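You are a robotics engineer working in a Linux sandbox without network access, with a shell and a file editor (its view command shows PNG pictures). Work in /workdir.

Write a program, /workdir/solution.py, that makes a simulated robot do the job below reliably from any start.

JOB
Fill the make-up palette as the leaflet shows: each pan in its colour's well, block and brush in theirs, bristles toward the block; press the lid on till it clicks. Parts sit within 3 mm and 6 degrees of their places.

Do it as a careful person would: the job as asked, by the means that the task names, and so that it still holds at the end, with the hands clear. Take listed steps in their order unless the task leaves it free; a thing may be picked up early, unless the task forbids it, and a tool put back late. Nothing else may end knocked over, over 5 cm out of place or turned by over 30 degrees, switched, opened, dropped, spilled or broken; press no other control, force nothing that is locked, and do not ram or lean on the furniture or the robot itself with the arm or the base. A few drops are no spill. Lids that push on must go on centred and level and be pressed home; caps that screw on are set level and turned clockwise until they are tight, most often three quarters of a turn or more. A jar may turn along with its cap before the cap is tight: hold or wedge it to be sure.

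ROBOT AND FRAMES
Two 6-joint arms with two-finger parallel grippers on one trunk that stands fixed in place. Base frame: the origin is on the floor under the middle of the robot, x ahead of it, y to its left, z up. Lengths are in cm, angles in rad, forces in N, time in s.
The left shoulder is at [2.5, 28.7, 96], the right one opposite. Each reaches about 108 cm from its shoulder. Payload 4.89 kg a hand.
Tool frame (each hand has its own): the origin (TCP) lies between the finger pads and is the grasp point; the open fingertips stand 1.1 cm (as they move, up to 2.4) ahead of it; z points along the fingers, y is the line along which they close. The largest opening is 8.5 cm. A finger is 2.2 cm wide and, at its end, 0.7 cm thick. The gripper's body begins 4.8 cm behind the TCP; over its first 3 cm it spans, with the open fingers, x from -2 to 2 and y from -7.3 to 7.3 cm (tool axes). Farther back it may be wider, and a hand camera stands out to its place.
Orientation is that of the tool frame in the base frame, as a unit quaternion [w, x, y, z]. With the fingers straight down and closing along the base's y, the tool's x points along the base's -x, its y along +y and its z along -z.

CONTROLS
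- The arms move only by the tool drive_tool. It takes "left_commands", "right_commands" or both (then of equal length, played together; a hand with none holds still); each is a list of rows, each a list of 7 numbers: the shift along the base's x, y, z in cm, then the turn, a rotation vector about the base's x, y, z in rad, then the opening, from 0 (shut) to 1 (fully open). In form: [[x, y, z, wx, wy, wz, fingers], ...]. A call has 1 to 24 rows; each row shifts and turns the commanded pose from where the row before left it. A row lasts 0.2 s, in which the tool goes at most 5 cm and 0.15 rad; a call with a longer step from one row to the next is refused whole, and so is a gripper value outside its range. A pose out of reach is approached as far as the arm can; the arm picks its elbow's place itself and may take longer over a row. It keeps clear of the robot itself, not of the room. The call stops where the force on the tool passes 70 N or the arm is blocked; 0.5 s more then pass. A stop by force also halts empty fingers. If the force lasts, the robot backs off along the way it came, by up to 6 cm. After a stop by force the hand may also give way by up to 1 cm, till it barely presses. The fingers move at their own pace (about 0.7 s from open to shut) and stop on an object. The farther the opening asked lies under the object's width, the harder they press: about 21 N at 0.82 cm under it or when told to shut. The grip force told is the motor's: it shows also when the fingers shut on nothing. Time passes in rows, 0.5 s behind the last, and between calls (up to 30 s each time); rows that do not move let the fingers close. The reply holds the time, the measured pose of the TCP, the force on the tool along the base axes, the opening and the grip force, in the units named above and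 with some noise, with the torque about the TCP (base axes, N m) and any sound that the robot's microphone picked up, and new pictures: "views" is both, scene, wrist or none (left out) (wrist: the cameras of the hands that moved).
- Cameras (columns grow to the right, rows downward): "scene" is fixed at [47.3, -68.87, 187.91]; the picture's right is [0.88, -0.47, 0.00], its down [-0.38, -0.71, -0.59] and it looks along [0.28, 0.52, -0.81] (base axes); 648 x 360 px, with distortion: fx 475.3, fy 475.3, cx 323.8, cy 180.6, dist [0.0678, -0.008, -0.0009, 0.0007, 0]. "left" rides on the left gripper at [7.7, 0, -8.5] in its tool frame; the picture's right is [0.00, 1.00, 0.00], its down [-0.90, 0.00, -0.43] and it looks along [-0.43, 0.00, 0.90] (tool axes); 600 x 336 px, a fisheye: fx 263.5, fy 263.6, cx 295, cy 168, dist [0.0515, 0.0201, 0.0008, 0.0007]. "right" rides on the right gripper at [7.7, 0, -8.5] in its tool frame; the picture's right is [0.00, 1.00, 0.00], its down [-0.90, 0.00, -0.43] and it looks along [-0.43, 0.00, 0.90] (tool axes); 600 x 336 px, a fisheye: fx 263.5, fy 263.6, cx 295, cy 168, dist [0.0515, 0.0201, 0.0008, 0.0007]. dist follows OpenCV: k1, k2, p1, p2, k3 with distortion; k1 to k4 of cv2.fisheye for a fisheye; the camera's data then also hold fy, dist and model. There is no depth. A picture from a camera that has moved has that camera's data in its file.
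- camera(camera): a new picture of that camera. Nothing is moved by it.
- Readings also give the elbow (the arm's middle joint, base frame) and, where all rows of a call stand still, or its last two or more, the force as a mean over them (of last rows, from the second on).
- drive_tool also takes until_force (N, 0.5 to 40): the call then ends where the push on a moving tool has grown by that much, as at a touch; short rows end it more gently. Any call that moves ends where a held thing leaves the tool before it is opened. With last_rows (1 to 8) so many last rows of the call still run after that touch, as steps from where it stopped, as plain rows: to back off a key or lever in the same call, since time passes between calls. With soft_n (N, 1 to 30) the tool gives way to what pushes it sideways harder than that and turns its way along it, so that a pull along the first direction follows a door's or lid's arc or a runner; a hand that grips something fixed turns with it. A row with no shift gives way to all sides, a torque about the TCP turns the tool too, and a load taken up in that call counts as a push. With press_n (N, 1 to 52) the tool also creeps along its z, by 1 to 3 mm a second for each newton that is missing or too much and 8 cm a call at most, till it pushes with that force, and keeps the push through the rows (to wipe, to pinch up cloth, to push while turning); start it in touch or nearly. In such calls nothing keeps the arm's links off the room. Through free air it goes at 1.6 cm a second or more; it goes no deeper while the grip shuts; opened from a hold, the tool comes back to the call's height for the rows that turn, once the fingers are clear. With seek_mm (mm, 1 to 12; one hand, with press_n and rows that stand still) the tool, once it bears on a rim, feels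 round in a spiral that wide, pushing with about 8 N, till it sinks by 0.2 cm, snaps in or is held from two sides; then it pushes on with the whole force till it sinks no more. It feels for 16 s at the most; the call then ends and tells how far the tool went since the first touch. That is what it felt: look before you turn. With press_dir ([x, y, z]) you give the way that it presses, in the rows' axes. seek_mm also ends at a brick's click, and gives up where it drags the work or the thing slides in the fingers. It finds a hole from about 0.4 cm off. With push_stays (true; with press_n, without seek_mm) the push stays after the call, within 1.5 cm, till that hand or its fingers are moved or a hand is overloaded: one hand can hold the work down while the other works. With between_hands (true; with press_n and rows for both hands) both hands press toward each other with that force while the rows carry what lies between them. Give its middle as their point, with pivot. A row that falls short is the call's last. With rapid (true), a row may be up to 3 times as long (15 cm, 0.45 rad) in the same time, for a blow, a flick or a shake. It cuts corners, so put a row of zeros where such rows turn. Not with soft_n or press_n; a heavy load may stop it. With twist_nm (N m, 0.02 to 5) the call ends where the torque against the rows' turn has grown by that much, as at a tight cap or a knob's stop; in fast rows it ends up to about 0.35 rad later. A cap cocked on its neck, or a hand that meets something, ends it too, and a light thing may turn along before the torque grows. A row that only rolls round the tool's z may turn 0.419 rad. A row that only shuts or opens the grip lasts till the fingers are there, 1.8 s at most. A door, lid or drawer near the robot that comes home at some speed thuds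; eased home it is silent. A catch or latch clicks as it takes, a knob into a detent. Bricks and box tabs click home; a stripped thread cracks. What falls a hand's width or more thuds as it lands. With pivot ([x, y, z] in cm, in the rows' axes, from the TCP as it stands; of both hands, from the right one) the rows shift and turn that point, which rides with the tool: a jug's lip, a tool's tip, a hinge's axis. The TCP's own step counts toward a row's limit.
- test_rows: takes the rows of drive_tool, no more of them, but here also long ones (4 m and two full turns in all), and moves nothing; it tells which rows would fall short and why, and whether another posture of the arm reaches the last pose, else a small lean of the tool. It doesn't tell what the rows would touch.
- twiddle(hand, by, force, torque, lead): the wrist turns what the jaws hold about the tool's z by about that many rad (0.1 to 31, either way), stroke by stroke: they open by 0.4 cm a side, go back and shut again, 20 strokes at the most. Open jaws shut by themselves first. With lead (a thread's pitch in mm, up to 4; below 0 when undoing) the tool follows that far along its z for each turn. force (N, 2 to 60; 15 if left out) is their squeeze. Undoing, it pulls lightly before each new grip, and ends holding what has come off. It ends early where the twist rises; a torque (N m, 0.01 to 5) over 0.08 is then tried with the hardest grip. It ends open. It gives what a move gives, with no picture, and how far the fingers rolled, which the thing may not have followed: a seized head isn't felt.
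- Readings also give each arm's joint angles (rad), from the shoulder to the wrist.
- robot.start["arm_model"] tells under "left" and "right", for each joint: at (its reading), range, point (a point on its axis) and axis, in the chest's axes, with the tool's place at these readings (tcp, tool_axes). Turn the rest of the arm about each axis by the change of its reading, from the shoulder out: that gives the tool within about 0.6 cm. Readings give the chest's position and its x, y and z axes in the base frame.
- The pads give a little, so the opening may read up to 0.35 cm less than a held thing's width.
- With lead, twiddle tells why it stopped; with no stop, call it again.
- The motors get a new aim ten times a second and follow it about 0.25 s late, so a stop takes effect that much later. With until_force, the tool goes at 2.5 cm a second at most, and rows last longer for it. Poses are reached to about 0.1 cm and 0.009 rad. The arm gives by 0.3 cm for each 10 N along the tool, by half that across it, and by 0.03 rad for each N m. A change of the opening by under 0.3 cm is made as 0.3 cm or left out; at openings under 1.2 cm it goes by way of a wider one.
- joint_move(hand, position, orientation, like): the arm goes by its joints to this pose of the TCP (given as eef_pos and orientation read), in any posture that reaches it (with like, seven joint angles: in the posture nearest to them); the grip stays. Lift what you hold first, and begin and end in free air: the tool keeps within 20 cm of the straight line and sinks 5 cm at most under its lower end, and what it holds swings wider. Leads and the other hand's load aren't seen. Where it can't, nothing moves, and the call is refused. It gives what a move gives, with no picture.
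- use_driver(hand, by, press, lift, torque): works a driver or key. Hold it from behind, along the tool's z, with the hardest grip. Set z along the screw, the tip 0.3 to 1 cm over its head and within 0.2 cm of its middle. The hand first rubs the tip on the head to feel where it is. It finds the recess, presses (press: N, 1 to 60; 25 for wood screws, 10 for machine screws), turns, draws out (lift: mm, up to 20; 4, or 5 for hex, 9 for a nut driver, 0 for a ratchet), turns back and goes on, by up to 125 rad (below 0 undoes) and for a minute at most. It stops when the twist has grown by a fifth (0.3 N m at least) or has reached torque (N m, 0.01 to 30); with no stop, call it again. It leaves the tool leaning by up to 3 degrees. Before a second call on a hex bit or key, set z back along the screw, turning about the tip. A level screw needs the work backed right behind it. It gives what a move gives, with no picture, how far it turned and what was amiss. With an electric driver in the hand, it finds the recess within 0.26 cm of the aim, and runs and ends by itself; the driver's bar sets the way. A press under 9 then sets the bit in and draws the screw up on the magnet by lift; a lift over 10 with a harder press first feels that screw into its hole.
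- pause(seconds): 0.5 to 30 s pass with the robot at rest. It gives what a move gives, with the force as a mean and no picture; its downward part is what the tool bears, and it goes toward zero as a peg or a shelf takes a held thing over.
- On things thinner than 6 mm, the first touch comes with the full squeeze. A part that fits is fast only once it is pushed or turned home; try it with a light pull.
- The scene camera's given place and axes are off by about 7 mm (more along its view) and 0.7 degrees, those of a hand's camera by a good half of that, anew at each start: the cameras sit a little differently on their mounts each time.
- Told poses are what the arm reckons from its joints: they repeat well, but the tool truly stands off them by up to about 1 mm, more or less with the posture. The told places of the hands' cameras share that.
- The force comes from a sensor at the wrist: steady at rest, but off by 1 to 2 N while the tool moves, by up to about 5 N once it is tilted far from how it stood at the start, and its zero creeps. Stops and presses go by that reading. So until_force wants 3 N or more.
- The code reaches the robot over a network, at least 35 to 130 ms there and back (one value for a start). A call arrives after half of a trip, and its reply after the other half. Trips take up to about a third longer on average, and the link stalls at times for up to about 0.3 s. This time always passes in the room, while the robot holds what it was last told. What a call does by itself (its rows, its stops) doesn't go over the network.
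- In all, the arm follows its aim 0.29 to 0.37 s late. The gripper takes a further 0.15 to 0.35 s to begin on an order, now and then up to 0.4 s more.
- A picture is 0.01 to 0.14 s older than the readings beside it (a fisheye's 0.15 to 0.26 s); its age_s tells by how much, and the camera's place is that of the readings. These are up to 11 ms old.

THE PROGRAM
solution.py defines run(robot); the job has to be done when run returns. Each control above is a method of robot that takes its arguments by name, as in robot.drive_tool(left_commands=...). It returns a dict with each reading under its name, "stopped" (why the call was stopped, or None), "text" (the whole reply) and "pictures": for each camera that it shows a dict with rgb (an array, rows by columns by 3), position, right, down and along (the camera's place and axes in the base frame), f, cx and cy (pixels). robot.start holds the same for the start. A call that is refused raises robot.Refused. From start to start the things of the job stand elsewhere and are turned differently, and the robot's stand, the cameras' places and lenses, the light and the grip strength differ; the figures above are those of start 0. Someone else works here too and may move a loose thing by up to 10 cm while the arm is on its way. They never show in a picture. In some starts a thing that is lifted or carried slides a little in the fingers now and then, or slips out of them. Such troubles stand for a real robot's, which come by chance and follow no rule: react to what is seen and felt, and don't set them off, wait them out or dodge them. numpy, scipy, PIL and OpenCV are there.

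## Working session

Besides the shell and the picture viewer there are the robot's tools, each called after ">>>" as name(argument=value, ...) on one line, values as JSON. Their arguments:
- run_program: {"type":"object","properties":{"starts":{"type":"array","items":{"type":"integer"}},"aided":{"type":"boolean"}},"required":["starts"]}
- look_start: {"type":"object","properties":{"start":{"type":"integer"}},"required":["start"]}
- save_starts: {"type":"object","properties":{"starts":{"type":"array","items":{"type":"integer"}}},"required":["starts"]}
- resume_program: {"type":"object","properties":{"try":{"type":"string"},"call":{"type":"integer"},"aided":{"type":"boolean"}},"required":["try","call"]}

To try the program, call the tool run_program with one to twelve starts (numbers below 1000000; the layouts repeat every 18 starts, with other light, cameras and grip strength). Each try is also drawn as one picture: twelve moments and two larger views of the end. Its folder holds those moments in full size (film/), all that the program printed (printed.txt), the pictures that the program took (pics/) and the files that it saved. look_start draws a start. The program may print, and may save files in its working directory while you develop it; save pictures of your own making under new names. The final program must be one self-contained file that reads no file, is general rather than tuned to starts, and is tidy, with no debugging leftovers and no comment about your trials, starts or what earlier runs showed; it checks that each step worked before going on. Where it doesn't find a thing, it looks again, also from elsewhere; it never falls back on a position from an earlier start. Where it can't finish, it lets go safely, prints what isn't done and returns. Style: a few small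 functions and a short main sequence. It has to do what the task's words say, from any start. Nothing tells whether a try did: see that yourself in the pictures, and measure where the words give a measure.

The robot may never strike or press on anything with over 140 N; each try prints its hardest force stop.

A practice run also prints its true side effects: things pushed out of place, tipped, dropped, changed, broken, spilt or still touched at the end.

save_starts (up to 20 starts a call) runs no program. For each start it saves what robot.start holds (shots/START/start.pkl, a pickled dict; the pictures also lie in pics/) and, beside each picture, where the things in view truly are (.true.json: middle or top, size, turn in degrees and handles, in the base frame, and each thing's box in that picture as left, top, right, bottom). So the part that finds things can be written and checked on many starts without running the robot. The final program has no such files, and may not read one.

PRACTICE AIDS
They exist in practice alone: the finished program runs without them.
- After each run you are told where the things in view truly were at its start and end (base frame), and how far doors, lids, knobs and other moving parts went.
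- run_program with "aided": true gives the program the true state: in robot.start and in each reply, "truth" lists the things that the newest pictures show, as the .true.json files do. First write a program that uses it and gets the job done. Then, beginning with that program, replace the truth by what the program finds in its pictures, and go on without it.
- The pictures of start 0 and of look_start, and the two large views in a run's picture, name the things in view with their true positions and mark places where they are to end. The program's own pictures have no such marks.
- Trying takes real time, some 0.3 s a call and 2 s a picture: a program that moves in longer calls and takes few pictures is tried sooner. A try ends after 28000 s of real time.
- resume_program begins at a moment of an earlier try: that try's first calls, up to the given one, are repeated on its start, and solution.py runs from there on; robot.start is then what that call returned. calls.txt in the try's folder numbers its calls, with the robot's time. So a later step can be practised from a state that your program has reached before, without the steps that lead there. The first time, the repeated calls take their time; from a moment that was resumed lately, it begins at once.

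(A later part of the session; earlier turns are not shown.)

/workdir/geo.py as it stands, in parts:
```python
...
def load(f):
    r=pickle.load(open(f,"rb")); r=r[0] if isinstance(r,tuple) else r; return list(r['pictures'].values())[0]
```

View /workdir/tmp/sheet0.png

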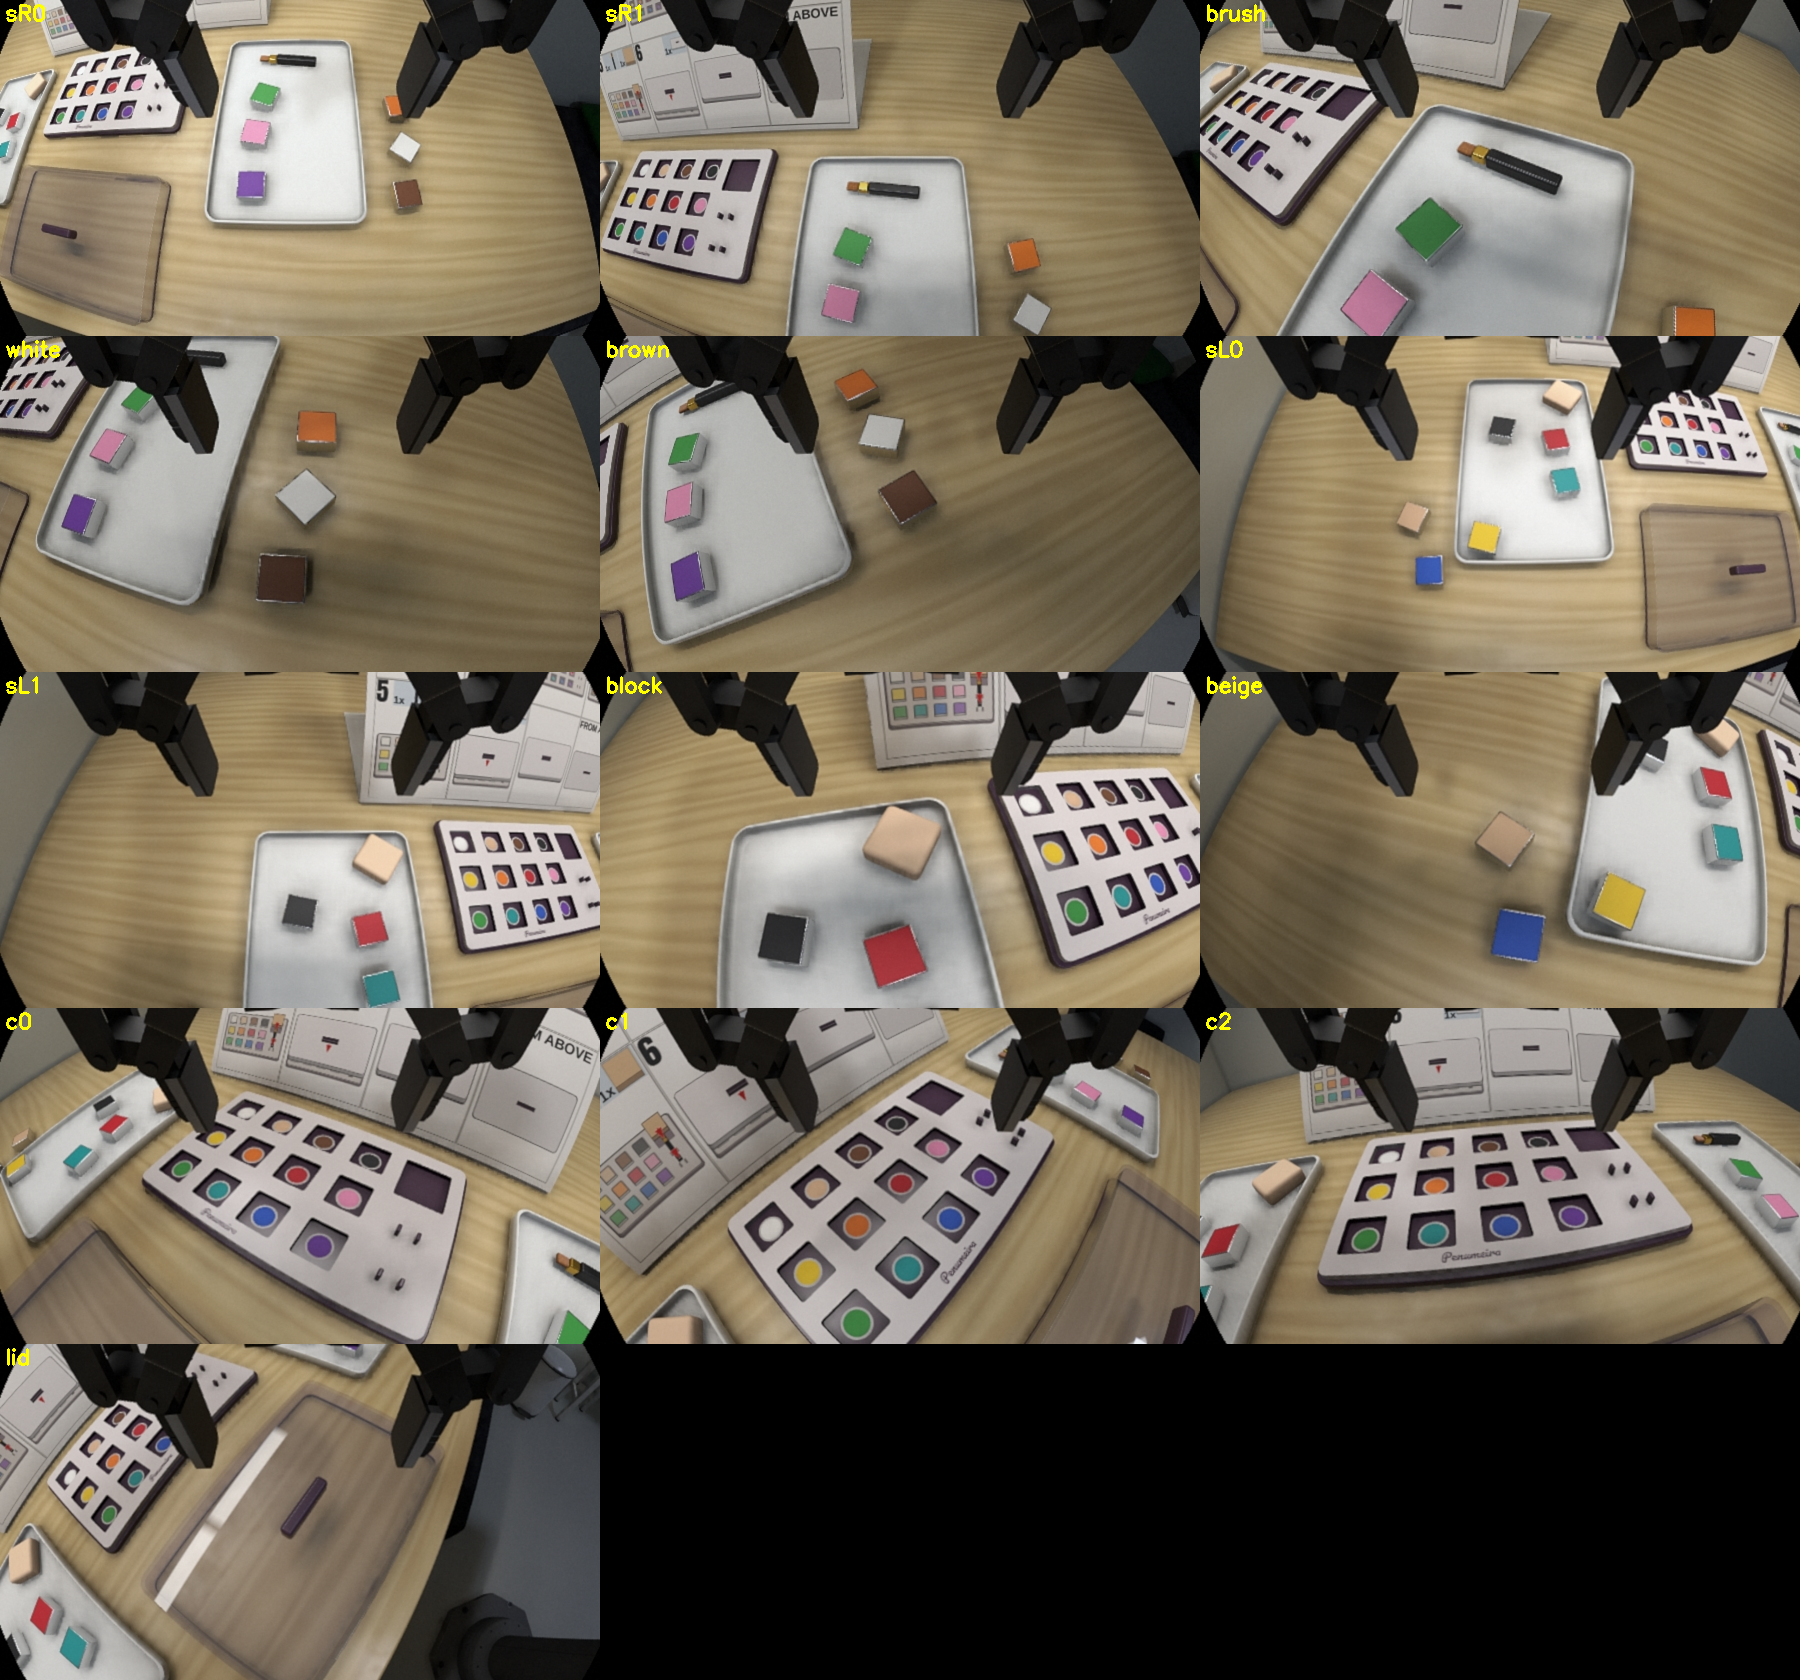

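View /workdir/tmp/sheet4.png

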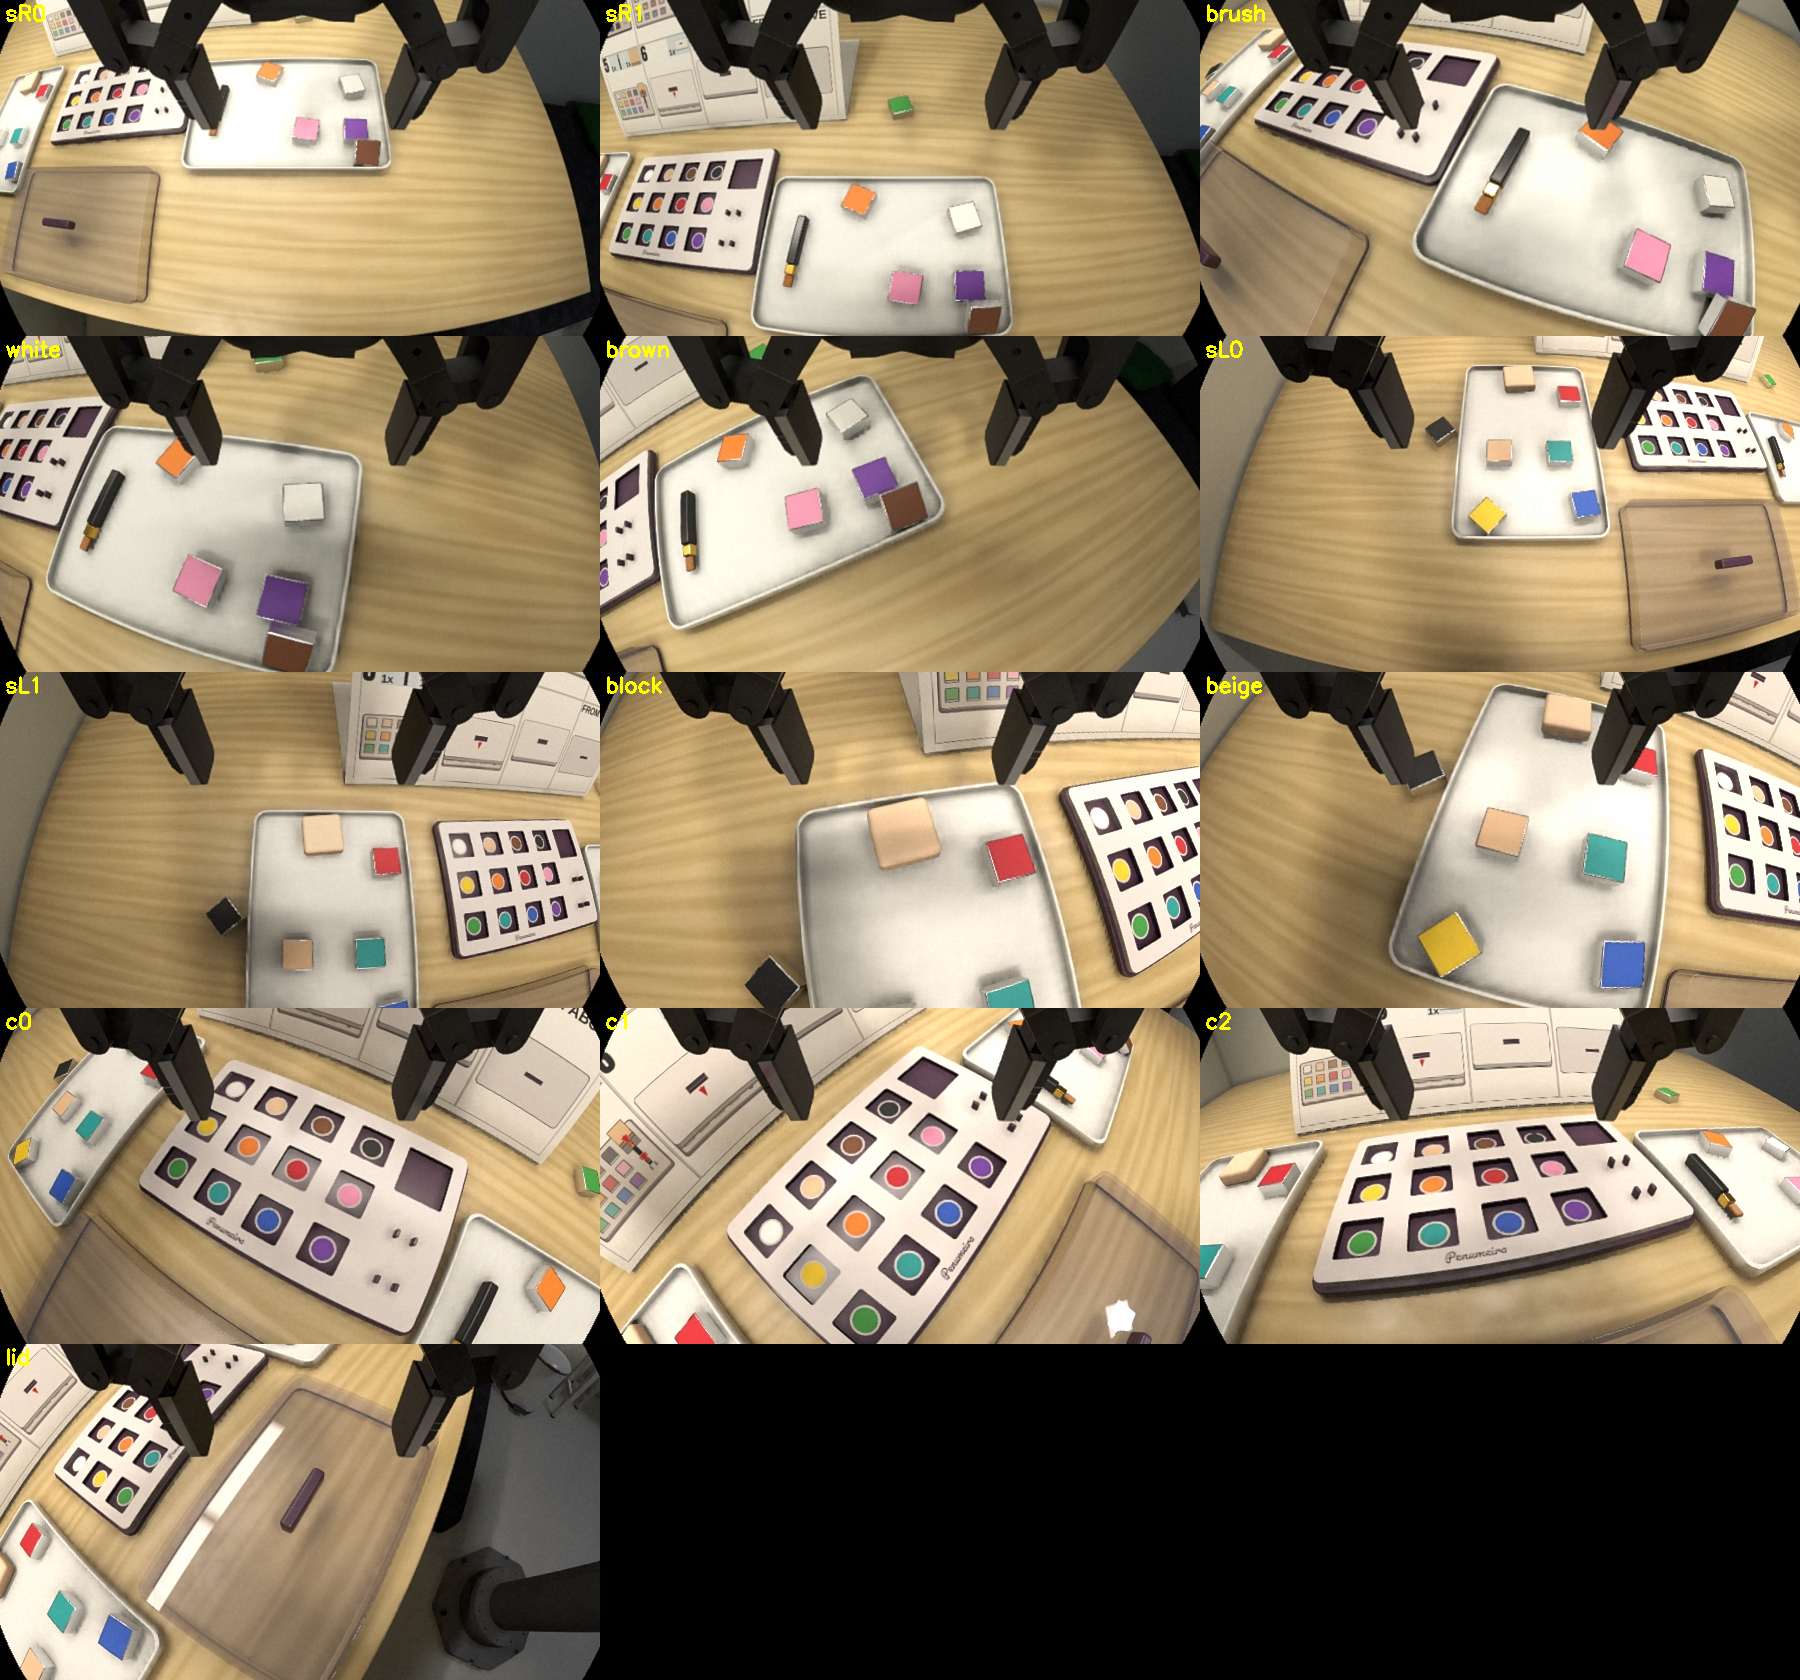

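>>> run_program(starts=[1,3,5,7,8,9,10,11,12,13,14,15], aided=true)

```text
start 1: the program ran to its end; ended at 30 s after 14 calls; force stops 0; side effects: none; picture: runs/009_start1/film.png
truly, at the start (base frame, cm): palette case middle [86.7, 0.9, 75.0], turned -89.0 degrees; white pan middle [75.3, -25.8, 75.0], turned -77.0 degrees; beige pan middle [80.5, 39.3, 74.6], turned -44.0 degrees; brown pan middle [84.2, -33.0, 74.6], turned 25.0 degrees; black pan middle [86.9, 29.8, 75.0], turned -103.0 degrees; yellow pan middle [77.1, 28.8, 75.0], turned 93.0 degrees; orange pan middle [82.5, -26.1, 75.0], turned 159.0 degrees; red pan middle [87.8, 21.0, 75.0], turned 12.0 degrees; pink pan middle [81.1, -19.2, 75.0], turned -100.0 degrees; green pan middle [101.6, -23.3, 74.6], turned 88.0 degrees; teal pan middle [81.1, 23.2, 75.0], turned -89.0 degrees; blue pan middle [75.3, 23.2, 75.0], turned -78.0 degrees; purple pan middle [75.3, -19.2, 75.0], turned -91.0 degrees; blending block middle [91.8, 26.5, 75.1], turned -84.0 degrees; lip brush middle [91.8, -22.3, 75.0], turned -6.0 degrees; palette lid middle [68.5, 3.1, 75.9], turned -95.0 degrees
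truly, at the end (base frame, cm): palette case middle [86.7, 0.9, 75.0], turned -89.0 degrees; white pan middle [75.3, -25.8, 75.0], turned -77.0 degrees; beige pan middle [80.5, 39.3, 74.6], turned -44.0 degrees; brown pan middle [84.2, -33.0, 74.6], turned 25.0 degrees; black pan middle [86.9, 29.8, 75.0], turned -103.0 degrees; yellow pan middle [77.1, 28.8, 75.0], turned 93.0 degrees; orange pan middle [82.5, -26.1, 75.0], turned 159.0 degrees; red pan middle [87.8, 21.0, 75.0], turned 12.0 degrees; pink pan middle [81.1, -19.2, 75.0], turned -100.0 degrees; green pan middle [101.6, -23.3, 74.6], turned 88.0 degrees; teal pan middle [81.1, 23.2, 75.0], turned -89.0 degrees; blue pan middle [75.3, 23.2, 75.0], turned -78.0 degrees; purple pan middle [75.3, -19.2, 75.0], turned -91.0 degrees; blending block middle [91.8, 26.5, 75.1], turned -84.0 degrees; lip brush middle [91.8, -22.3, 75.0], turned -6.0 degrees; palette lid middle [68.5, 3.1, 75.9], turned -95.0 degrees

start 3: the program ran to its end; ended at 31 s after 14 calls; force stops 0; side effects: none; picture: runs/009_start3/film.png
truly, at the start (base frame, cm): palette case middle [88.6, 13.0, 75.0], turned -93.0 degrees; white pan middle [74.7, -14.0, 75.0], turned -77.0 degrees; beige pan middle [81.7, 49.1, 74.6], turned -172.0 degrees; brown pan middle [84.8, -23.4, 74.6], turned 154.0 degrees; black pan middle [84.8, 39.4, 75.0], turned -136.0 degrees; yellow pan middle [73.6, 41.5, 75.0], turned 19.0 degrees; orange pan middle [78.9, -25.8, 74.6], turned 45.0 degrees; red pan middle [86.9, 33.2, 75.0], turned -81.0 degrees; pink pan middle [81.1, -9.2, 75.0], turned -100.0 degrees; green pan middle [96.8, -3.7, 74.6], turned -150.0 degrees; teal pan middle [81.1, 33.2, 75.0], turned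 -89.0 degrees; blue pan middle [75.3, 33.2, 75.0], turned -78.0 degrees; purple pan middle [75.3, -9.2, 75.0], turned -91.0 degrees; blending block middle [92.3, 31.1, 75.1], turned 90.0 degrees; lip brush middle [97.5, -12.1, 74.6], turned 175.0 degrees; palette lid middle [68.4, 13.5, 75.9], turned -83.0 degrees
truly, at the end (base frame, cm): palette case middle [88.6, 13.0, 75.0], turned -93.0 degrees; white pan middle [74.7, -14.0, 75.0], turned -77.0 degrees; beige pan middle [81.7, 49.1, 74.6], turned -172.0 degrees; brown pan middle [84.8, -23.4, 74.6], turned 154.0 degrees; black pan middle [84.8, 39.4, 75.0], turned -136.0 degrees; yellow pan middle [73.6, 41.5, 75.0], turned 19.0 degrees; orange pan middle [78.9, -25.8, 74.6], turned 45.0 degrees; red pan middle [86.9, 33.2, 75.0], turned -81.0 degrees; pink pan middle [81.1, -9.2, 75.0], turned -100.0 degrees; green pan middle [96.8, -3.7, 74.6], turned -150.0 degrees; teal pan middle [81.1, 33.2, 75.0], turned -89.0 degrees; blue pan middle [75.3, 33.2, 75.0], turned -78.0 degrees; purple pan middle [75.3, -9.2, 75.0], turned -91.0 degrees; blending block middle [92.3, 31.1, 75.1], turned 90.0 degrees; lip brush middle [97.5, -12.1, 74.6], turned 175.0 degrees; palette lid middle [68.4, 13.5, 75.9], turned -83.0 degrees

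start 5: the program ran to its end; ended at 32 s after 14 calls; force stops 0; side effects: none; picture: runs/009_start5/film.png
truly, at the start (base frame, cm): palette case middle [93.2, 13.9, 75.0], turned -86.0 degrees; white pan middle [85.5, -15.3, 75.0], turned -71.0 degrees; beige pan middle [86.3, 41.6, 75.0], turned 32.0 degrees; brown pan middle [80.5, -25.7, 74.6], turned 165.0 degrees; black pan middle [91.3, 39.8, 75.0], turned -103.0 degrees; yellow pan middle [76.3, 48.9, 74.6], turned -178.0 degrees; orange pan middle [80.3, -16.7, 75.0], turned -160.0 degrees; red pan middle [91.2, 33.2, 75.0], turned -81.0 degrees; pink pan middle [86.1, -9.2, 75.0], turned -100.0 degrees; green pan middle [91.9, -9.2, 75.0], turned -79.0 degrees; teal pan middle [86.1, 32.7, 75.0], turned -30.0 degrees; blue pan middle [79.6, 33.3, 75.0], turned -78.0 degrees; purple pan middle [80.3, -9.2, 75.0], turned -91.0 degrees; blending block middle [106.9, 37.1, 74.8], turned 167.0 degrees; lip brush middle [98.0, -8.7, 75.0], turned -163.0 degrees; palette lid middle [73.8, 12.9, 75.9], turned -94.0 degrees
truly, at the end (base frame, cm): palette case middle [93.2, 13.9, 75.0], turned -86.0 degrees; white pan middle [85.5, -15.3, 75.0], turned -71.0 degrees; beige pan middle [86.3, 41.6, 75.0], turned 32.0 degrees; brown pan middle [80.5, -25.7, 74.6], turned 165.0 degrees; black pan middle [91.3, 39.8, 75.0], turned -103.0 degrees; orange pan middle [80.3, -16.7, 75.0], turned -160.0 degrees; red pan middle [91.2, 33.2, 75.0], turned -81.0 degrees; pink pan middle [86.1, -9.2, 75.0], turned -100.0 degrees; green pan middle [91.9, -9.2, 75.0], turned -79.0 degrees; teal pan middle [86.1, 32.7, 75.0], turned -30.0 degrees; blue pan middle [79.6, 33.3, 75.0], turned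 -78.0 degrees; purple pan middle [80.3, -9.2, 75.0], turned -91.0 degrees; blending block middle [106.9, 37.1, 74.8], turned 167.0 degrees; lip brush middle [98.0, -8.7, 75.0], turned -163.0 degrees; palette lid middle [73.8, 12.9, 75.9], turned -94.0 degrees; left refill tray middle [87.8, 36.5, 74.6], turned -90.0 degrees

start 7: the program ran to its end; ended at 31 s after 14 calls; force stops 0; side effects: none; picture: runs/009_start7/film.png
truly, at the start (base frame, cm): palette case middle [88.4, 14.6, 75.0], turned -90.0 degrees; white pan middle [83.7, -20.2, 74.6], turned -47.0 degrees; beige pan middle [80.4, 52.3, 74.6], turned -169.0 degrees; brown pan middle [80.0, -11.7, 75.0], turned -74.0 degrees; black pan middle [85.1, 44.4, 75.0], turned -1.0 degrees; yellow pan middle [75.3, 44.8, 75.0], turned -87.0 degrees; orange pan middle [85.8, -11.5, 75.0], turned -92.0 degrees; red pan middle [86.9, 38.2, 75.0], turned -81.0 degrees; pink pan middle [79.8, -5.1, 75.0], turned -98.0 degrees; green pan middle [85.6, -4.9, 75.0], turned -77.0 degrees; teal pan middle [81.1, 38.2, 75.0], turned -89.0 degrees; blue pan middle [73.5, 37.6, 75.0], turned -83.0 degrees; purple pan middle [74.0, -5.3, 75.0], turned -89.0 degrees; blending block middle [91.8, 41.5, 75.1], turned -84.0 degrees; lip brush middle [90.6, -7.9, 75.0], turned -4.0 degrees; palette lid middle [69.9, 18.8, 75.9], turned -92.0 degrees
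truly, at the end (base frame, cm): palette case middle [88.4, 14.6, 75.0], turned -90.0 degrees; white pan middle [83.7, -20.2, 74.6], turned -47.0 degrees; beige pan middle [80.4, 52.3, 74.6], turned -169.0 degrees; brown pan middle [80.0, -11.7, 75.0], turned -74.0 degrees; black pan middle [85.1, 44.4, 75.0], turned -1.0 degrees; yellow pan middle [75.3, 44.8, 75.0], turned -87.0 degrees; orange pan middle [85.8, -11.5, 75.0], turned -92.0 degrees; red pan middle [86.9, 38.2, 75.0], turned -81.0 degrees; pink pan middle [79.8, -5.1, 75.0], turned -98.0 degrees; green pan middle [85.6, -4.9, 75.0], turned -77.0 degrees; teal pan middle [81.1, 38.2, 75.0], turned -89.0 degrees; blue pan middle [73.5, 37.6, 75.0], turned -83.0 degrees; purple pan middle [74.0, -5.3, 75.0], turned -89.0 degrees; blending block middle [91.8, 41.5, 75.1], turned -84.0 degrees; lip brush middle [90.6, -7.9, 75.0], turned -4.0 degrees; palette lid middle [69.9, 18.8, 75.9], turned -92.0 degrees

start 8: the program ran to its end; ended at 30 s after 14 calls; force stops 0; side effects: none; picture: runs/009_start8/film.png
truly, at the start (base frame, cm): palette case middle [93.4, 14.2, 75.0], turned -90.0 degrees; white pan middle [82.6, -23.9, 74.6], turned 49.0 degrees; beige pan middle [79.2, 48.8, 74.6], turned 93.0 degrees; brown pan middle [79.7, -13.6, 75.0], turned -108.0 degrees; black pan middle [90.4, 46.9, 74.6], turned 76.0 degrees; yellow pan middle [87.0, 40.7, 75.0], turned -98.0 degrees; orange pan middle [89.3, -24.4, 74.6], turned 124.0 degrees; red pan middle [97.1, 31.1, 75.0], turned -14.0 degrees; pink pan middle [86.1, -9.2, 75.0], turned -100.0 degrees; green pan middle [91.9, -9.2, 75.0], turned -79.0 degrees; teal pan middle [92.7, 42.4, 75.0], turned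 93.0 degrees; blue pan middle [80.3, 33.2, 75.0], turned -78.0 degrees; purple pan middle [80.3, -9.2, 75.0], turned -91.0 degrees; blending block middle [104.5, 38.2, 74.8], turned -167.0 degrees; lip brush middle [96.8, -12.3, 75.0], turned -6.0 degrees; palette lid middle [74.3, 11.5, 75.9], turned -83.0 degrees
truly, at the end (base frame, cm): palette case middle [93.4, 14.2, 75.0], turned -90.0 degrees; white pan middle [82.6, -23.9, 74.6], turned 49.0 degrees; beige pan middle [79.2, 48.8, 74.6], turned 93.0 degrees; brown pan middle [79.7, -13.6, 75.0], turned -108.0 degrees; black pan middle [90.4, 46.9, 74.6], turned 76.0 degrees; yellow pan middle [87.0, 40.7, 75.0], turned -98.0 degrees; orange pan middle [89.3, -24.4, 74.6], turned 124.0 degrees; red pan middle [97.1, 31.1, 75.0], turned -14.0 degrees; pink pan middle [86.1, -9.2, 75.0], turned -100.0 degrees; green pan middle [91.9, -9.2, 75.0], turned -79.0 degrees; teal pan middle [92.7, 42.4, 75.0], turned 93.0 degrees; blue pan middle [80.3, 33.2, 75.0], turned -78.0 degrees; purple pan middle [80.3, -9.2, 75.0], turned -91.0 degrees; blending block middle [104.5, 38.2, 74.8], turned -167.0 degrees; lip brush middle [96.8, -12.3, 75.0], turned -6.0 degrees; palette lid middle [74.3, 11.5, 75.9], turned -83.0 degrees

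start 9: the program ran to its end; ended at 32 s after 14 calls; force stops 0; side effects: none; picture: runs/009_start9/film.png
truly, at the start (base frame, cm): palette case middle [92.5, 6.0, 75.0], turned -93.0 degrees; white pan middle [90.1, -27.6, 74.6], turned -68.0 degrees; beige pan middle [86.1, 34.8, 75.0], turned -90.0 degrees; brown pan middle [84.6, -29.8, 74.6], turned 28.0 degrees; black pan middle [91.9, 34.8, 75.0], turned -103.0 degrees; yellow pan middle [86.1, 42.1, 74.6], turned -49.0 degrees; orange pan middle [90.5, -19.8, 75.0], turned -109.0 degrees; red pan middle [91.9, 28.2, 75.0], turned -81.0 degrees; pink pan middle [86.1, -14.2, 75.0], turned -100.0 degrees; green pan middle [91.9, -14.2, 75.0], turned -79.0 degrees; teal pan middle [86.4, 26.3, 75.0], turned -167.0 degrees; blue pan middle [79.6, 25.8, 75.0], turned -95.0 degrees; purple pan middle [80.3, -14.2, 75.0], turned -91.0 degrees; blending block middle [96.8, 31.5, 75.1], turned -84.0 degrees; lip brush middle [96.8, -17.3, 75.0], turned -6.0 degrees; palette lid middle [74.2, 5.4, 75.9], turned 93.0 degrees
truly, at the end (base frame, cm): palette case middle [92.5, 6.0, 75.0], turned -93.0 degrees; white pan middle [90.1, -27.6, 74.6], turned -68.0 degrees; beige pan middle [86.1, 34.8, 75.0], turned -90.0 degrees; brown pan middle [84.6, -29.8, 74.6], turned 28.0 degrees; black pan middle [91.9, 34.8, 75.0], turned -103.0 degrees; yellow pan middle [86.1, 42.1, 74.6], turned -49.0 degrees; orange pan middle [90.5, -19.8, 75.0], turned -109.0 degrees; red pan middle [91.9, 28.2, 75.0], turned -81.0 degrees; pink pan middle [86.1, -14.2, 75.0], turned -100.0 degrees; green pan middle [91.9, -14.2, 75.0], turned -79.0 degrees; teal pan middle [86.4, 26.3, 75.0],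 turned -167.0 degrees; blue pan middle [79.6, 25.8, 75.0], turned -95.0 degrees; purple pan middle [80.3, -14.2, 75.0], turned -91.0 degrees; blending block middle [96.8, 31.5, 75.1], turned -84.0 degrees; lip brush middle [96.8, -17.3, 75.0], turned -6.0 degrees; palette lid middle [74.2, 5.4, 75.9], turned 93.0 degrees

start 10: the program ran to its end; ended at 31 s after 14 calls; force stops 0; side effects: none; picture: runs/009_start10/film.png
truly, at the start (base frame, cm): palette case middle [88.4, 17.8, 75.0], turned -94.0 degrees; white pan middle [74.8, -12.3, 75.0], turned -73.0 degrees; beige pan middle [77.6, 46.2, 75.0], turned 149.0 degrees; brown pan middle [78.4, -20.5, 74.6], turned 14.0 degrees; black pan middle [87.1, 52.2, 74.6], turned -45.0 degrees; yellow pan middle [81.5, 53.5, 74.6], turned -118.0 degrees; orange pan middle [84.4, -18.2, 74.6], turned 104.0 degrees; red pan middle [86.9, 38.2, 75.0], turned -81.0 degrees; pink pan middle [80.2, -5.3, 75.0], turned -96.0 degrees; green pan middle [92.1, -8.2, 75.0], turned -114.0 degrees; teal pan middle [79.2, 40.2, 75.0], turned -27.0 degrees; blue pan middle [73.7, 40.8, 75.0], turned 166.0 degrees; purple pan middle [74.4, -5.7, 75.0], turned -87.0 degrees; blending block middle [91.8, 41.5, 75.1], turned -84.0 degrees; lip brush middle [93.9, 2.2, 74.6], turned 80.0 degrees; palette lid middle [69.2, 15.7, 75.9], turned -94.0 degrees
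truly, at the end (base frame, cm): palette case middle [88.4, 17.8, 75.0], turned -94.0 degrees; white pan middle [74.8, -12.3, 75.0], turned -73.0 degrees; beige pan middle [77.6, 46.2, 75.0], turned 149.0 degrees; brown pan middle [78.4, -20.5, 74.6], turned 14.0 degrees; black pan middle [87.1, 52.2, 74.6], turned -45.0 degrees; yellow pan middle [81.5, 53.5, 74.6], turned -118.0 degrees; red pan middle [86.9, 38.2, 75.0], turned -81.0 degrees; pink pan middle [80.2, -5.3, 75.0], turned -96.0 degrees; green pan middle [92.1, -8.2, 75.0], turned -114.0 degrees; teal pan middle [79.2, 40.2, 75.0], turned -27.0 degrees; blue pan middle [73.7, 40.8, 75.0], turned 166.0 degrees; purple pan middle [74.4, -5.7, 75.0], turned -87.0 degrees; blending block middle [91.8, 41.5, 75.1], turned -84.0 degrees; lip brush middle [93.9, 2.2, 74.6], turned 80.0 degrees; palette lid middle [69.2, 15.7, 75.9], turned -94.0 degrees; right refill tray middle [82.8, -8.5, 74.6], turned -86.0 degrees

start 11: the program ran to its end; ended at 30 s after 14 calls; force stops 0; side effects: none; picture: runs/009_start11/film.png
truly, at the start (base frame, cm): palette case middle [88.2, 24.6, 75.0], turned -89.0 degrees; white pan middle [78.0, -8.2, 75.0], turned -149.0 degrees; beige pan middle [79.1, 58.5, 74.6], turned 41.0 degrees; brown pan middle [74.6, -15.5, 74.6], turned -76.0 degrees; black pan middle [85.7, 50.0, 75.0], turned -102.0 degrees; yellow pan middle [74.1, 49.9, 75.0], turned -86.0 degrees; orange pan middle [86.5, -13.8, 74.6], turned 168.0 degrees; red pan middle [85.8, 43.4, 75.0], turned -81.0 degrees; pink pan middle [81.1, 0.8, 75.0], turned -100.0 degrees; green pan middle [91.6, -2.1, 75.0], turned 6.0 degrees; teal pan middle [79.7, 44.3, 75.0],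 turned -6.0 degrees; blue pan middle [72.4, 45.2, 75.0], turned -74.0 degrees; purple pan middle [75.3, 0.8, 75.0], turned -91.0 degrees; blending block middle [101.8, 48.1, 74.8], turned 77.0 degrees; lip brush middle [96.3, -0.5, 74.6], turned -2.0 degrees; palette lid middle [70.5, 19.8, 75.9], turned -91.0 degrees
truly, at the end (base frame, cm): palette case middle [88.2, 24.6, 75.0], turned -89.0 degrees; white pan middle [78.0, -8.2, 75.0], turned -149.0 degrees; brown pan middle [74.6, -15.5, 74.6], turned -76.0 degrees; black pan middle [85.7, 50.0, 75.0], turned -102.0 degrees; yellow pan middle [74.1, 49.9, 75.0], turned -86.0 degrees; orange pan middle [86.5, -13.8, 74.6], turned 168.0 degrees; red pan middle [85.8, 43.4, 75.0], turned -81.0 degrees; pink pan middle [81.1, 0.8, 75.0], turned -100.0 degrees; green pan middle [91.6, -2.1, 75.0], turned 6.0 degrees; teal pan middle [79.7, 44.3, 75.0], turned -6.0 degrees; blue pan middle [72.4, 45.2, 75.0], turned -74.0 degrees; purple pan middle [75.3, 0.8, 75.0], turned -91.0 degrees; blending block middle [101.8, 48.1, 74.8], turned 77.0 degrees; lip brush middle [96.3, -0.5, 74.6], turned -2.0 degrees; palette lid middle [70.5, 19.8, 75.9], turned -91.0 degrees; right refill tray middle [83.5, -2.5, 74.6], turned -90.0 degrees

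start 12: the program ran to its end; ended at 32 s after 14 calls; force stops 0; side effects: none; picture: runs/009_start12/film.png
truly, at the start (base frame, cm): palette case middle [86.8, 13.7, 75.0], turned -92.0 degrees; white pan middle [75.3, -15.8, 75.0], turned -77.0 degrees; beige pan middle [81.0, 37.8, 75.0], turned -100.0 degrees; brown pan middle [85.8, -25.2, 74.6], turned -70.0 degrees; black pan middle [85.6, 41.4, 75.0], turned -168.0 degrees; yellow pan middle [81.1, 49.9, 74.6], turned 109.0 degrees; orange pan middle [82.1, -17.2, 75.0], turned 97.0 degrees; red pan middle [86.9, 33.2, 75.0], turned -81.0 degrees; pink pan middle [81.1, -9.2, 75.0], turned -100.0 degrees; green pan middle [88.6, -13.3, 75.0], turned 106.0 degrees; teal pan middle [81.1, 33.2, 75.0], turned -89.0 degrees; blue pan middle [74.2, 31.9, 75.0], turned 5.0 degrees; purple pan middle [75.3, -9.2, 75.0], turned -91.0 degrees; blending block middle [91.8, 36.5, 75.1], turned -84.0 degrees; lip brush middle [96.6, -8.3, 74.6], turned 5.0 degrees; palette lid middle [68.8, 14.0, 75.9], turned -89.0 degrees
truly, at the end (base frame, cm): palette case middle [86.8, 13.7, 75.0], turned -92.0 degrees; white pan middle [75.3, -15.8, 75.0], turned -77.0 degrees; beige pan middle [81.0, 37.8, 75.0], turned -100.0 degrees; brown pan middle [85.8, -25.2, 74.6], turned -70.0 degrees; black pan middle [85.6, 41.4, 75.0], turned -168.0 degrees; yellow pan middle [81.1, 49.9, 74.6], turned 109.0 degrees; orange pan middle [82.1, -17.2, 75.0], turned 97.0 degrees; red pan middle [86.9, 33.2, 75.0], turned -81.0 degrees; pink pan middle [81.1, -9.2, 75.0], turned -100.0 degrees; green pan middle [88.6, -13.3, 75.0], turned 106.0 degrees; teal pan middle [81.1, 33.2, 75.0], turned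 -89.0 degrees; blue pan middle [74.2, 31.9, 75.0], turned 5.0 degrees; purple pan middle [75.3, -9.2, 75.0], turned -91.0 degrees; blending block middle [91.8, 36.5, 75.1], turned -84.0 degrees; lip brush middle [96.6, -8.3, 74.6], turned 5.0 degrees; palette lid middle [68.8, 14.0, 75.9], turned -89.0 degrees

start 13: the program ran to its end; ended at 31 s after 14 calls; force stops 0; side effects: none; picture: runs/009_start13/film.png
truly, at the start (base frame, cm): palette case middle [90.0, 6.8, 75.0], turned -90.0 degrees; white pan middle [80.7, -29.6, 74.6], turned -120.0 degrees; beige pan middle [73.7, 41.3, 74.6], turned -12.0 degrees; brown pan middle [81.1, -20.8, 75.0], turned -76.0 degrees; black pan middle [86.9, 34.8, 75.0], turned -103.0 degrees; yellow pan middle [82.0, 42.2, 74.6], turned 139.0 degrees; orange pan middle [75.0, -23.2, 75.0], turned -107.0 degrees; red pan middle [86.1, 25.6, 75.0], turned 158.0 degrees; pink pan middle [81.1, -14.2, 75.0], turned -100.0 degrees; green pan middle [86.9, -14.2, 75.0], turned -79.0 degrees; teal pan middle [78.2, 27.1, 75.0], turned 149.0 degrees; blue pan middle [73.5, 28.5, 75.0], turned -80.0 degrees; purple pan middle [75.3, -14.2, 75.0], turned -91.0 degrees; blending block middle [91.8, 31.5, 75.1], turned -84.0 degrees; lip brush middle [91.8, -17.3, 75.0], turned -6.0 degrees; palette lid middle [68.7, 5.4, 75.9], turned -85.0 degrees
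truly, at the end (base frame, cm): palette case middle [90.0, 6.8, 75.0], turned -90.0 degrees; white pan middle [80.7, -29.6, 74.6], turned -120.0 degrees; beige pan middle [73.7, 41.3, 74.6], turned -12.0 degrees; brown pan middle [81.1, -20.8, 75.0], turned -76.0 degrees; black pan middle [86.9, 34.8, 75.0], turned -103.0 degrees; yellow pan middle [82.0, 42.2, 74.6], turned 139.0 degrees; orange pan middle [75.0, -23.2, 75.0], turned -107.0 degrees; red pan middle [86.1, 25.6, 75.0], turned 158.0 degrees; pink pan middle [81.1, -14.2, 75.0], turned -100.0 degrees; green pan middle [86.9, -14.2, 75.0], turned -79.0 degrees; teal pan middle [78.2, 27.1, 75.0], turned 149.0 degrees; blue pan middle [73.5, 28.5, 75.0], turned -80.0 degrees; purple pan middle [75.3, -14.2, 75.0], turned -91.0 degrees; blending block middle [91.8, 31.5, 75.1], turned -84.0 degrees; lip brush middle [91.8, -17.3, 75.0], turned -6.0 degrees; palette lid middle [68.7, 5.4, 75.9], turned -85.0 degrees

start 14: the program ran to its end; ended at 30 s after 14 calls; force stops 0; side effects: none; picture: runs/009_start14/film.png
truly, at the start (base frame, cm): palette case middle [92.5, 11.3, 75.0], turned -90.0 degrees; white pan middle [90.0, -22.4, 74.6], turned -161.0 degrees; beige pan middle [86.1, 39.8, 75.0], turned -90.0 degrees; brown pan middle [81.5, -15.0, 75.0], turned -123.0 degrees; black pan middle [91.9, 39.8, 75.0], turned -103.0 degrees; yellow pan middle [86.5, 49.1, 74.6], turned 158.0 degrees; orange pan middle [91.9, -15.8, 75.0], turned -94.0 degrees; red pan middle [91.7, 31.1, 75.0], turned 111.0 degrees; pink pan middle [86.1, -9.2, 75.0], turned -100.0 degrees; green pan middle [91.9, -9.2, 75.0], turned -79.0 degrees; teal pan middle [85.9, 30.5, 75.0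], turned -4.0 degrees; blue pan middle [79.1, 35.5, 75.0], turned -138.0 degrees; purple pan middle [80.3, -9.2, 75.0], turned -91.0 degrees; blending block middle [96.8, 36.5, 75.1], turned -84.0 degrees; lip brush middle [96.8, -12.3, 75.0], turned -6.0 degrees; palette lid middle [72.8, 12.6, 75.9], turned -94.0 degrees
truly, at the end (base frame, cm): palette case middle [92.5, 11.3, 75.0], turned -90.0 degrees; white pan middle [90.0, -22.4, 74.6], turned -161.0 degrees; beige pan middle [86.1, 39.8, 75.0], turned -90.0 degrees; brown pan middle [81.5, -15.0, 75.0], turned -123.0 degrees; black pan middle [91.9, 39.8, 75.0], turned -103.0 degrees; yellow pan middle [86.5, 49.1, 74.6], turned 158.0 degrees; orange pan middle [91.9, -15.8, 75.0], turned -94.0 degrees; red pan middle [91.7, 31.1, 75.0], turned 111.0 degrees; pink pan middle [86.1, -9.2, 75.0], turned -100.0 degrees; green pan middle [91.9, -9.2, 75.0], turned -79.0 degrees; teal pan middle [85.9, 30.5, 75.0], turned -4.0 degrees; blue pan middle [79.1, 35.5, 75.0], turned -138.0 degrees; purple pan middle [80.3, -9.2, 75.0], turned -91.0 degrees; blending block middle [96.8, 36.5, 75.1], turned -84.0 degrees; lip brush middle [96.8, -12.3, 75.0], turned -6.0 degrees; palette lid middle [72.8, 12.6, 75.9], turned -94.0 degrees

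start 15: the program ran to its end; ended at 31 s after 14 calls; force stops 0; side effects: none; picture: runs/009_start15/film.png
truly, at the start (base frame, cm): palette case middle [87.9, 20.7, 75.0], turned -87.0 degrees; white pan middle [75.9, -3.6, 75.0], turned 172.0 degrees; beige pan middle [77.4, 48.1, 75.0], turned -36.0 degrees; brown pan middle [80.3, -14.8, 74.6], turned 93.0 degrees; black pan middle [86.9, 49.8, 75.0], turned -103.0 degrees; yellow pan middle [71.8, 56.8, 74.6], turned -24.0 degrees; orange pan middle [86.1, -12.5, 74.6], turned 77.0 degrees; red pan middle [90.0, 44.2, 75.0], turned -30.0 degrees; pink pan middle [81.1, 0.8, 75.0], turned -100.0 degrees; green pan middle [99.6, -3.5, 74.6], turned -49.0 degrees; teal pan middle [84.7, 56.1, 74.6], turned -179.0 degrees; blue pan middle [75.3, 43.2, 75.0], turned -78.0 degrees; purple pan middle [75.3, 0.8, 75.0], turned -91.0 degrees; blending block middle [102.7, 47.8, 74.8], turned 178.0 degrees; lip brush middle [87.0, -1.5, 75.0], turned 157.0 degrees; palette lid middle [68.4, 23.1, 75.9], turned -86.0 degrees
truly, at the end (base frame, cm): palette case middle [87.9, 20.7, 75.0], turned -87.0 degrees; white pan middle [75.9, -3.6, 75.0], turned 172.0 degrees; beige pan middle [77.4, 48.1, 75.0], turned -36.0 degrees; brown pan middle [80.3, -14.8, 74.6], turned 93.0 degrees; black pan middle [86.9, 49.8, 75.0], turned -103.0 degrees; yellow pan middle [71.8, 56.8, 74.6], turned -24.0 degrees; orange pan middle [86.1, -12.5, 74.6], turned 77.0 degrees; red pan middle [90.0, 44.2, 75.0], turned -30.0 degrees; pink pan middle [81.1, 0.8, 75.0], turned -100.0 degrees; green pan middle [99.6, -3.5, 74.6], turned -49.0 degrees; teal pan middle [84.7, 56.1, 74.6], turned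 -179.0 degrees; blue pan middle [75.3, 43.2, 75.0], turned -78.0 degrees; purple pan middle [75.3, 0.8, 75.0], turned -91.0 degrees; blending block middle [102.7, 47.8, 74.8], turned 178.0 degrees; lip brush middle [87.0, -1.5, 75.0], turned 157.0 degrees; palette lid middle [68.4, 23.1, 75.9], turned -86.0 degrees
```

>>> run_program(starts=[16,17], aided=true)

```text
start 16: the program ran to its end; ended at 30 s after 14 calls; force stops 0; side effects: none; picture: runs/010_start16/film.png
truly, at the start (base frame, cm): palette case middle [89.5, 18.2, 75.0], turned -84.0 degrees; white pan middle [80.1, -9.1, 75.0], turned -59.0 degrees; beige pan middle [81.1, 44.8, 75.0], turned -90.0 degrees; brown pan middle [74.4, -18.0, 74.6], turned 87.0 degrees; black pan middle [86.9, 44.8, 75.0], turned -103.0 degrees; yellow pan middle [76.9, 54.3, 74.6], turned 39.0 degrees; orange pan middle [74.6, -12.3, 75.0], turned 47.0 degrees; red pan middle [86.0, 35.6, 75.0], turned -160.0 degrees; pink pan middle [81.1, -4.2, 75.0], turned -100.0 degrees; green pan middle [86.9, -4.2, 75.0], turned -79.0 degrees; teal pan middle [80.5, 35.8, 75.0], turned -70.0 degrees; blue pan middle [74.8, 36.6, 75.0], turned -145.0 degrees; purple pan middle [75.3, -4.2, 75.0], turned -91.0 degrees; blending block middle [91.8, 41.5, 75.1], turned -84.0 degrees; lip brush middle [91.8, -7.3, 75.0], turned -6.0 degrees; palette lid middle [70.4, 17.3, 75.9], turned -91.0 degrees
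truly, at the end (base frame, cm): palette case middle [89.5, 18.2, 75.0], turned -84.0 degrees; white pan middle [80.1, -9.1, 75.0], turned -59.0 degrees; beige pan middle [81.1, 44.8, 75.0], turned -90.0 degrees; brown pan middle [74.4, -18.0, 74.6], turned 87.0 degrees; black pan middle [86.9, 44.8, 75.0], turned -103.0 degrees; yellow pan middle [76.9, 54.3, 74.6], turned 39.0 degrees; orange pan middle [74.6, -12.3, 75.0], turned 47.0 degrees; red pan middle [86.0, 35.6, 75.0], turned -160.0 degrees; pink pan middle [81.1, -4.2, 75.0], turned -100.0 degrees; green pan middle [86.9, -4.2, 75.0], turned -79.0 degrees; teal pan middle [80.5, 35.8, 75.0], turned -70.0 degrees; blue pan middle [74.8, 36.6, 75.0], turned -145.0 degrees; purple pan middle [75.3, -4.2, 75.0], turned -91.0 degrees; blending block middle [91.8, 41.5, 75.1], turned -84.0 degrees; lip brush middle [91.8, -7.3, 75.0], turned -6.0 degrees; palette lid middle [70.4, 17.3, 75.9], turned -91.0 degrees

start 17: the program ran to its end; ended at 31 s after 14 calls; force stops 0; side effects: none; picture: runs/010_start17/film.png
truly, at the start (base frame, cm): palette case middle [92.8, 10.2, 75.0], turned -86.0 degrees; white pan middle [80.3, -15.8, 75.0], turned -77.0 degrees; beige pan middle [85.1, 39.7, 75.0], turned -92.0 degrees; brown pan middle [87.3, -14.3, 75.0], turned 95.0 degrees; black pan middle [90.9, 39.5, 75.0], turned -105.0 degrees; yellow pan middle [79.3, 40.0, 75.0], turned -89.0 degrees; orange pan middle [85.9, -25.5, 74.6], turned 52.0 degrees; red pan middle [90.6, 32.9, 75.0], turned -84.0 degrees; pink pan middle [86.1, -9.2, 75.0], turned -100.0 degrees; green pan middle [92.8, -12.5, 75.0], turned 112.0 degrees; teal pan middle [85.9, 32.8, 75.0], turned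 100.0 degrees; blue pan middle [79.0, 33.4, 75.0], turned -81.0 degrees; purple pan middle [80.3, -9.2, 75.0], turned -91.0 degrees; blending block middle [96.5, 31.9, 75.1], turned 85.0 degrees; lip brush middle [96.8, -12.3, 75.0], turned -6.0 degrees; palette lid middle [73.5, 11.6, 75.9], turned -90.0 degrees
truly, at the end (base frame, cm): palette case middle [92.8, 10.2, 75.0], turned -86.0 degrees; white pan middle [80.3, -15.8, 75.0], turned -77.0 degrees; beige pan middle [85.1, 39.7, 75.0], turned -92.0 degrees; brown pan middle [87.3, -14.3, 75.0], turned 95.0 degrees; black pan middle [90.9, 39.5, 75.0], turned -105.0 degrees; yellow pan middle [79.3, 40.0, 75.0], turned -89.0 degrees; orange pan middle [85.9, -25.5, 74.6], turned 52.0 degrees; red pan middle [90.6, 32.9, 75.0], turned -84.0 degrees; pink pan middle [86.1, -9.2, 75.0], turned -100.0 degrees; green pan middle [92.8, -12.5, 75.0], turned 112.0 degrees; teal pan middle [85.9, 32.8, 75.0], turned 100.0 degrees; blue pan middle [79.0, 33.4, 75.0], turned -81.0 degrees; purple pan middle [80.3, -9.2, 75.0], turned -91.0 degrees; blending block middle [96.5, 31.9, 75.1], turned 85.0 degrees; lip brush middle [96.8, -12.3, 75.0], turned -6.0 degrees; palette lid middle [73.5, 11.6, 75.9], turned -90.0 degrees
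```

```bash
cd /workdir && mkdir -p data && for d in runs/008_start* runs/009_start* runs/010_start*; do s=${d##*start}; cp $d/views.pkl data/v$s.pkl; done; ls data; cat > tmp/sheet2.py <<'E'
import pickle,sys,numpy as np,cv2
from PIL import Image
keys=sys.argv[2].split(','); ims=[]
for s in map(int,sys.argv[1].split(',')):
    V=pickle.load(open(f'data/v{s}.pkl','rb'))
    for k in keys:
        p=list(V[k]['pictures'].values())[0]; im=p['rgb'][::-1,::-1].copy()
        cv2.putText(im,f'{s} {k}',(5,20),0,.7,(255,255,0),2); ims.append(im)
while len(ims)%3: ims.append(np.zeros_like(ims[0]))
Image.fromarray(np.vstack([np.hstack(ims[i:i+3]) for i in range(0,len(ims),3)])).save(f'tmp/sheet.png')
E
python3 tmp/sheet2.py 0,1,2,3,4,5,6,7,8,9,10,11,12,13,14,15,16,17 sR1
```

```text
v0.pkl
v1.pkl
v10.pkl
v11.pkl
v12.pkl
v13.pkl
v14.pkl
v15.pkl
v16.pkl
v17.pkl
v2.pkl
v3.pkl
v4.pkl
v5.pkl
v6.pkl
v7.pkl
v8.pkl
v9.pkl
```

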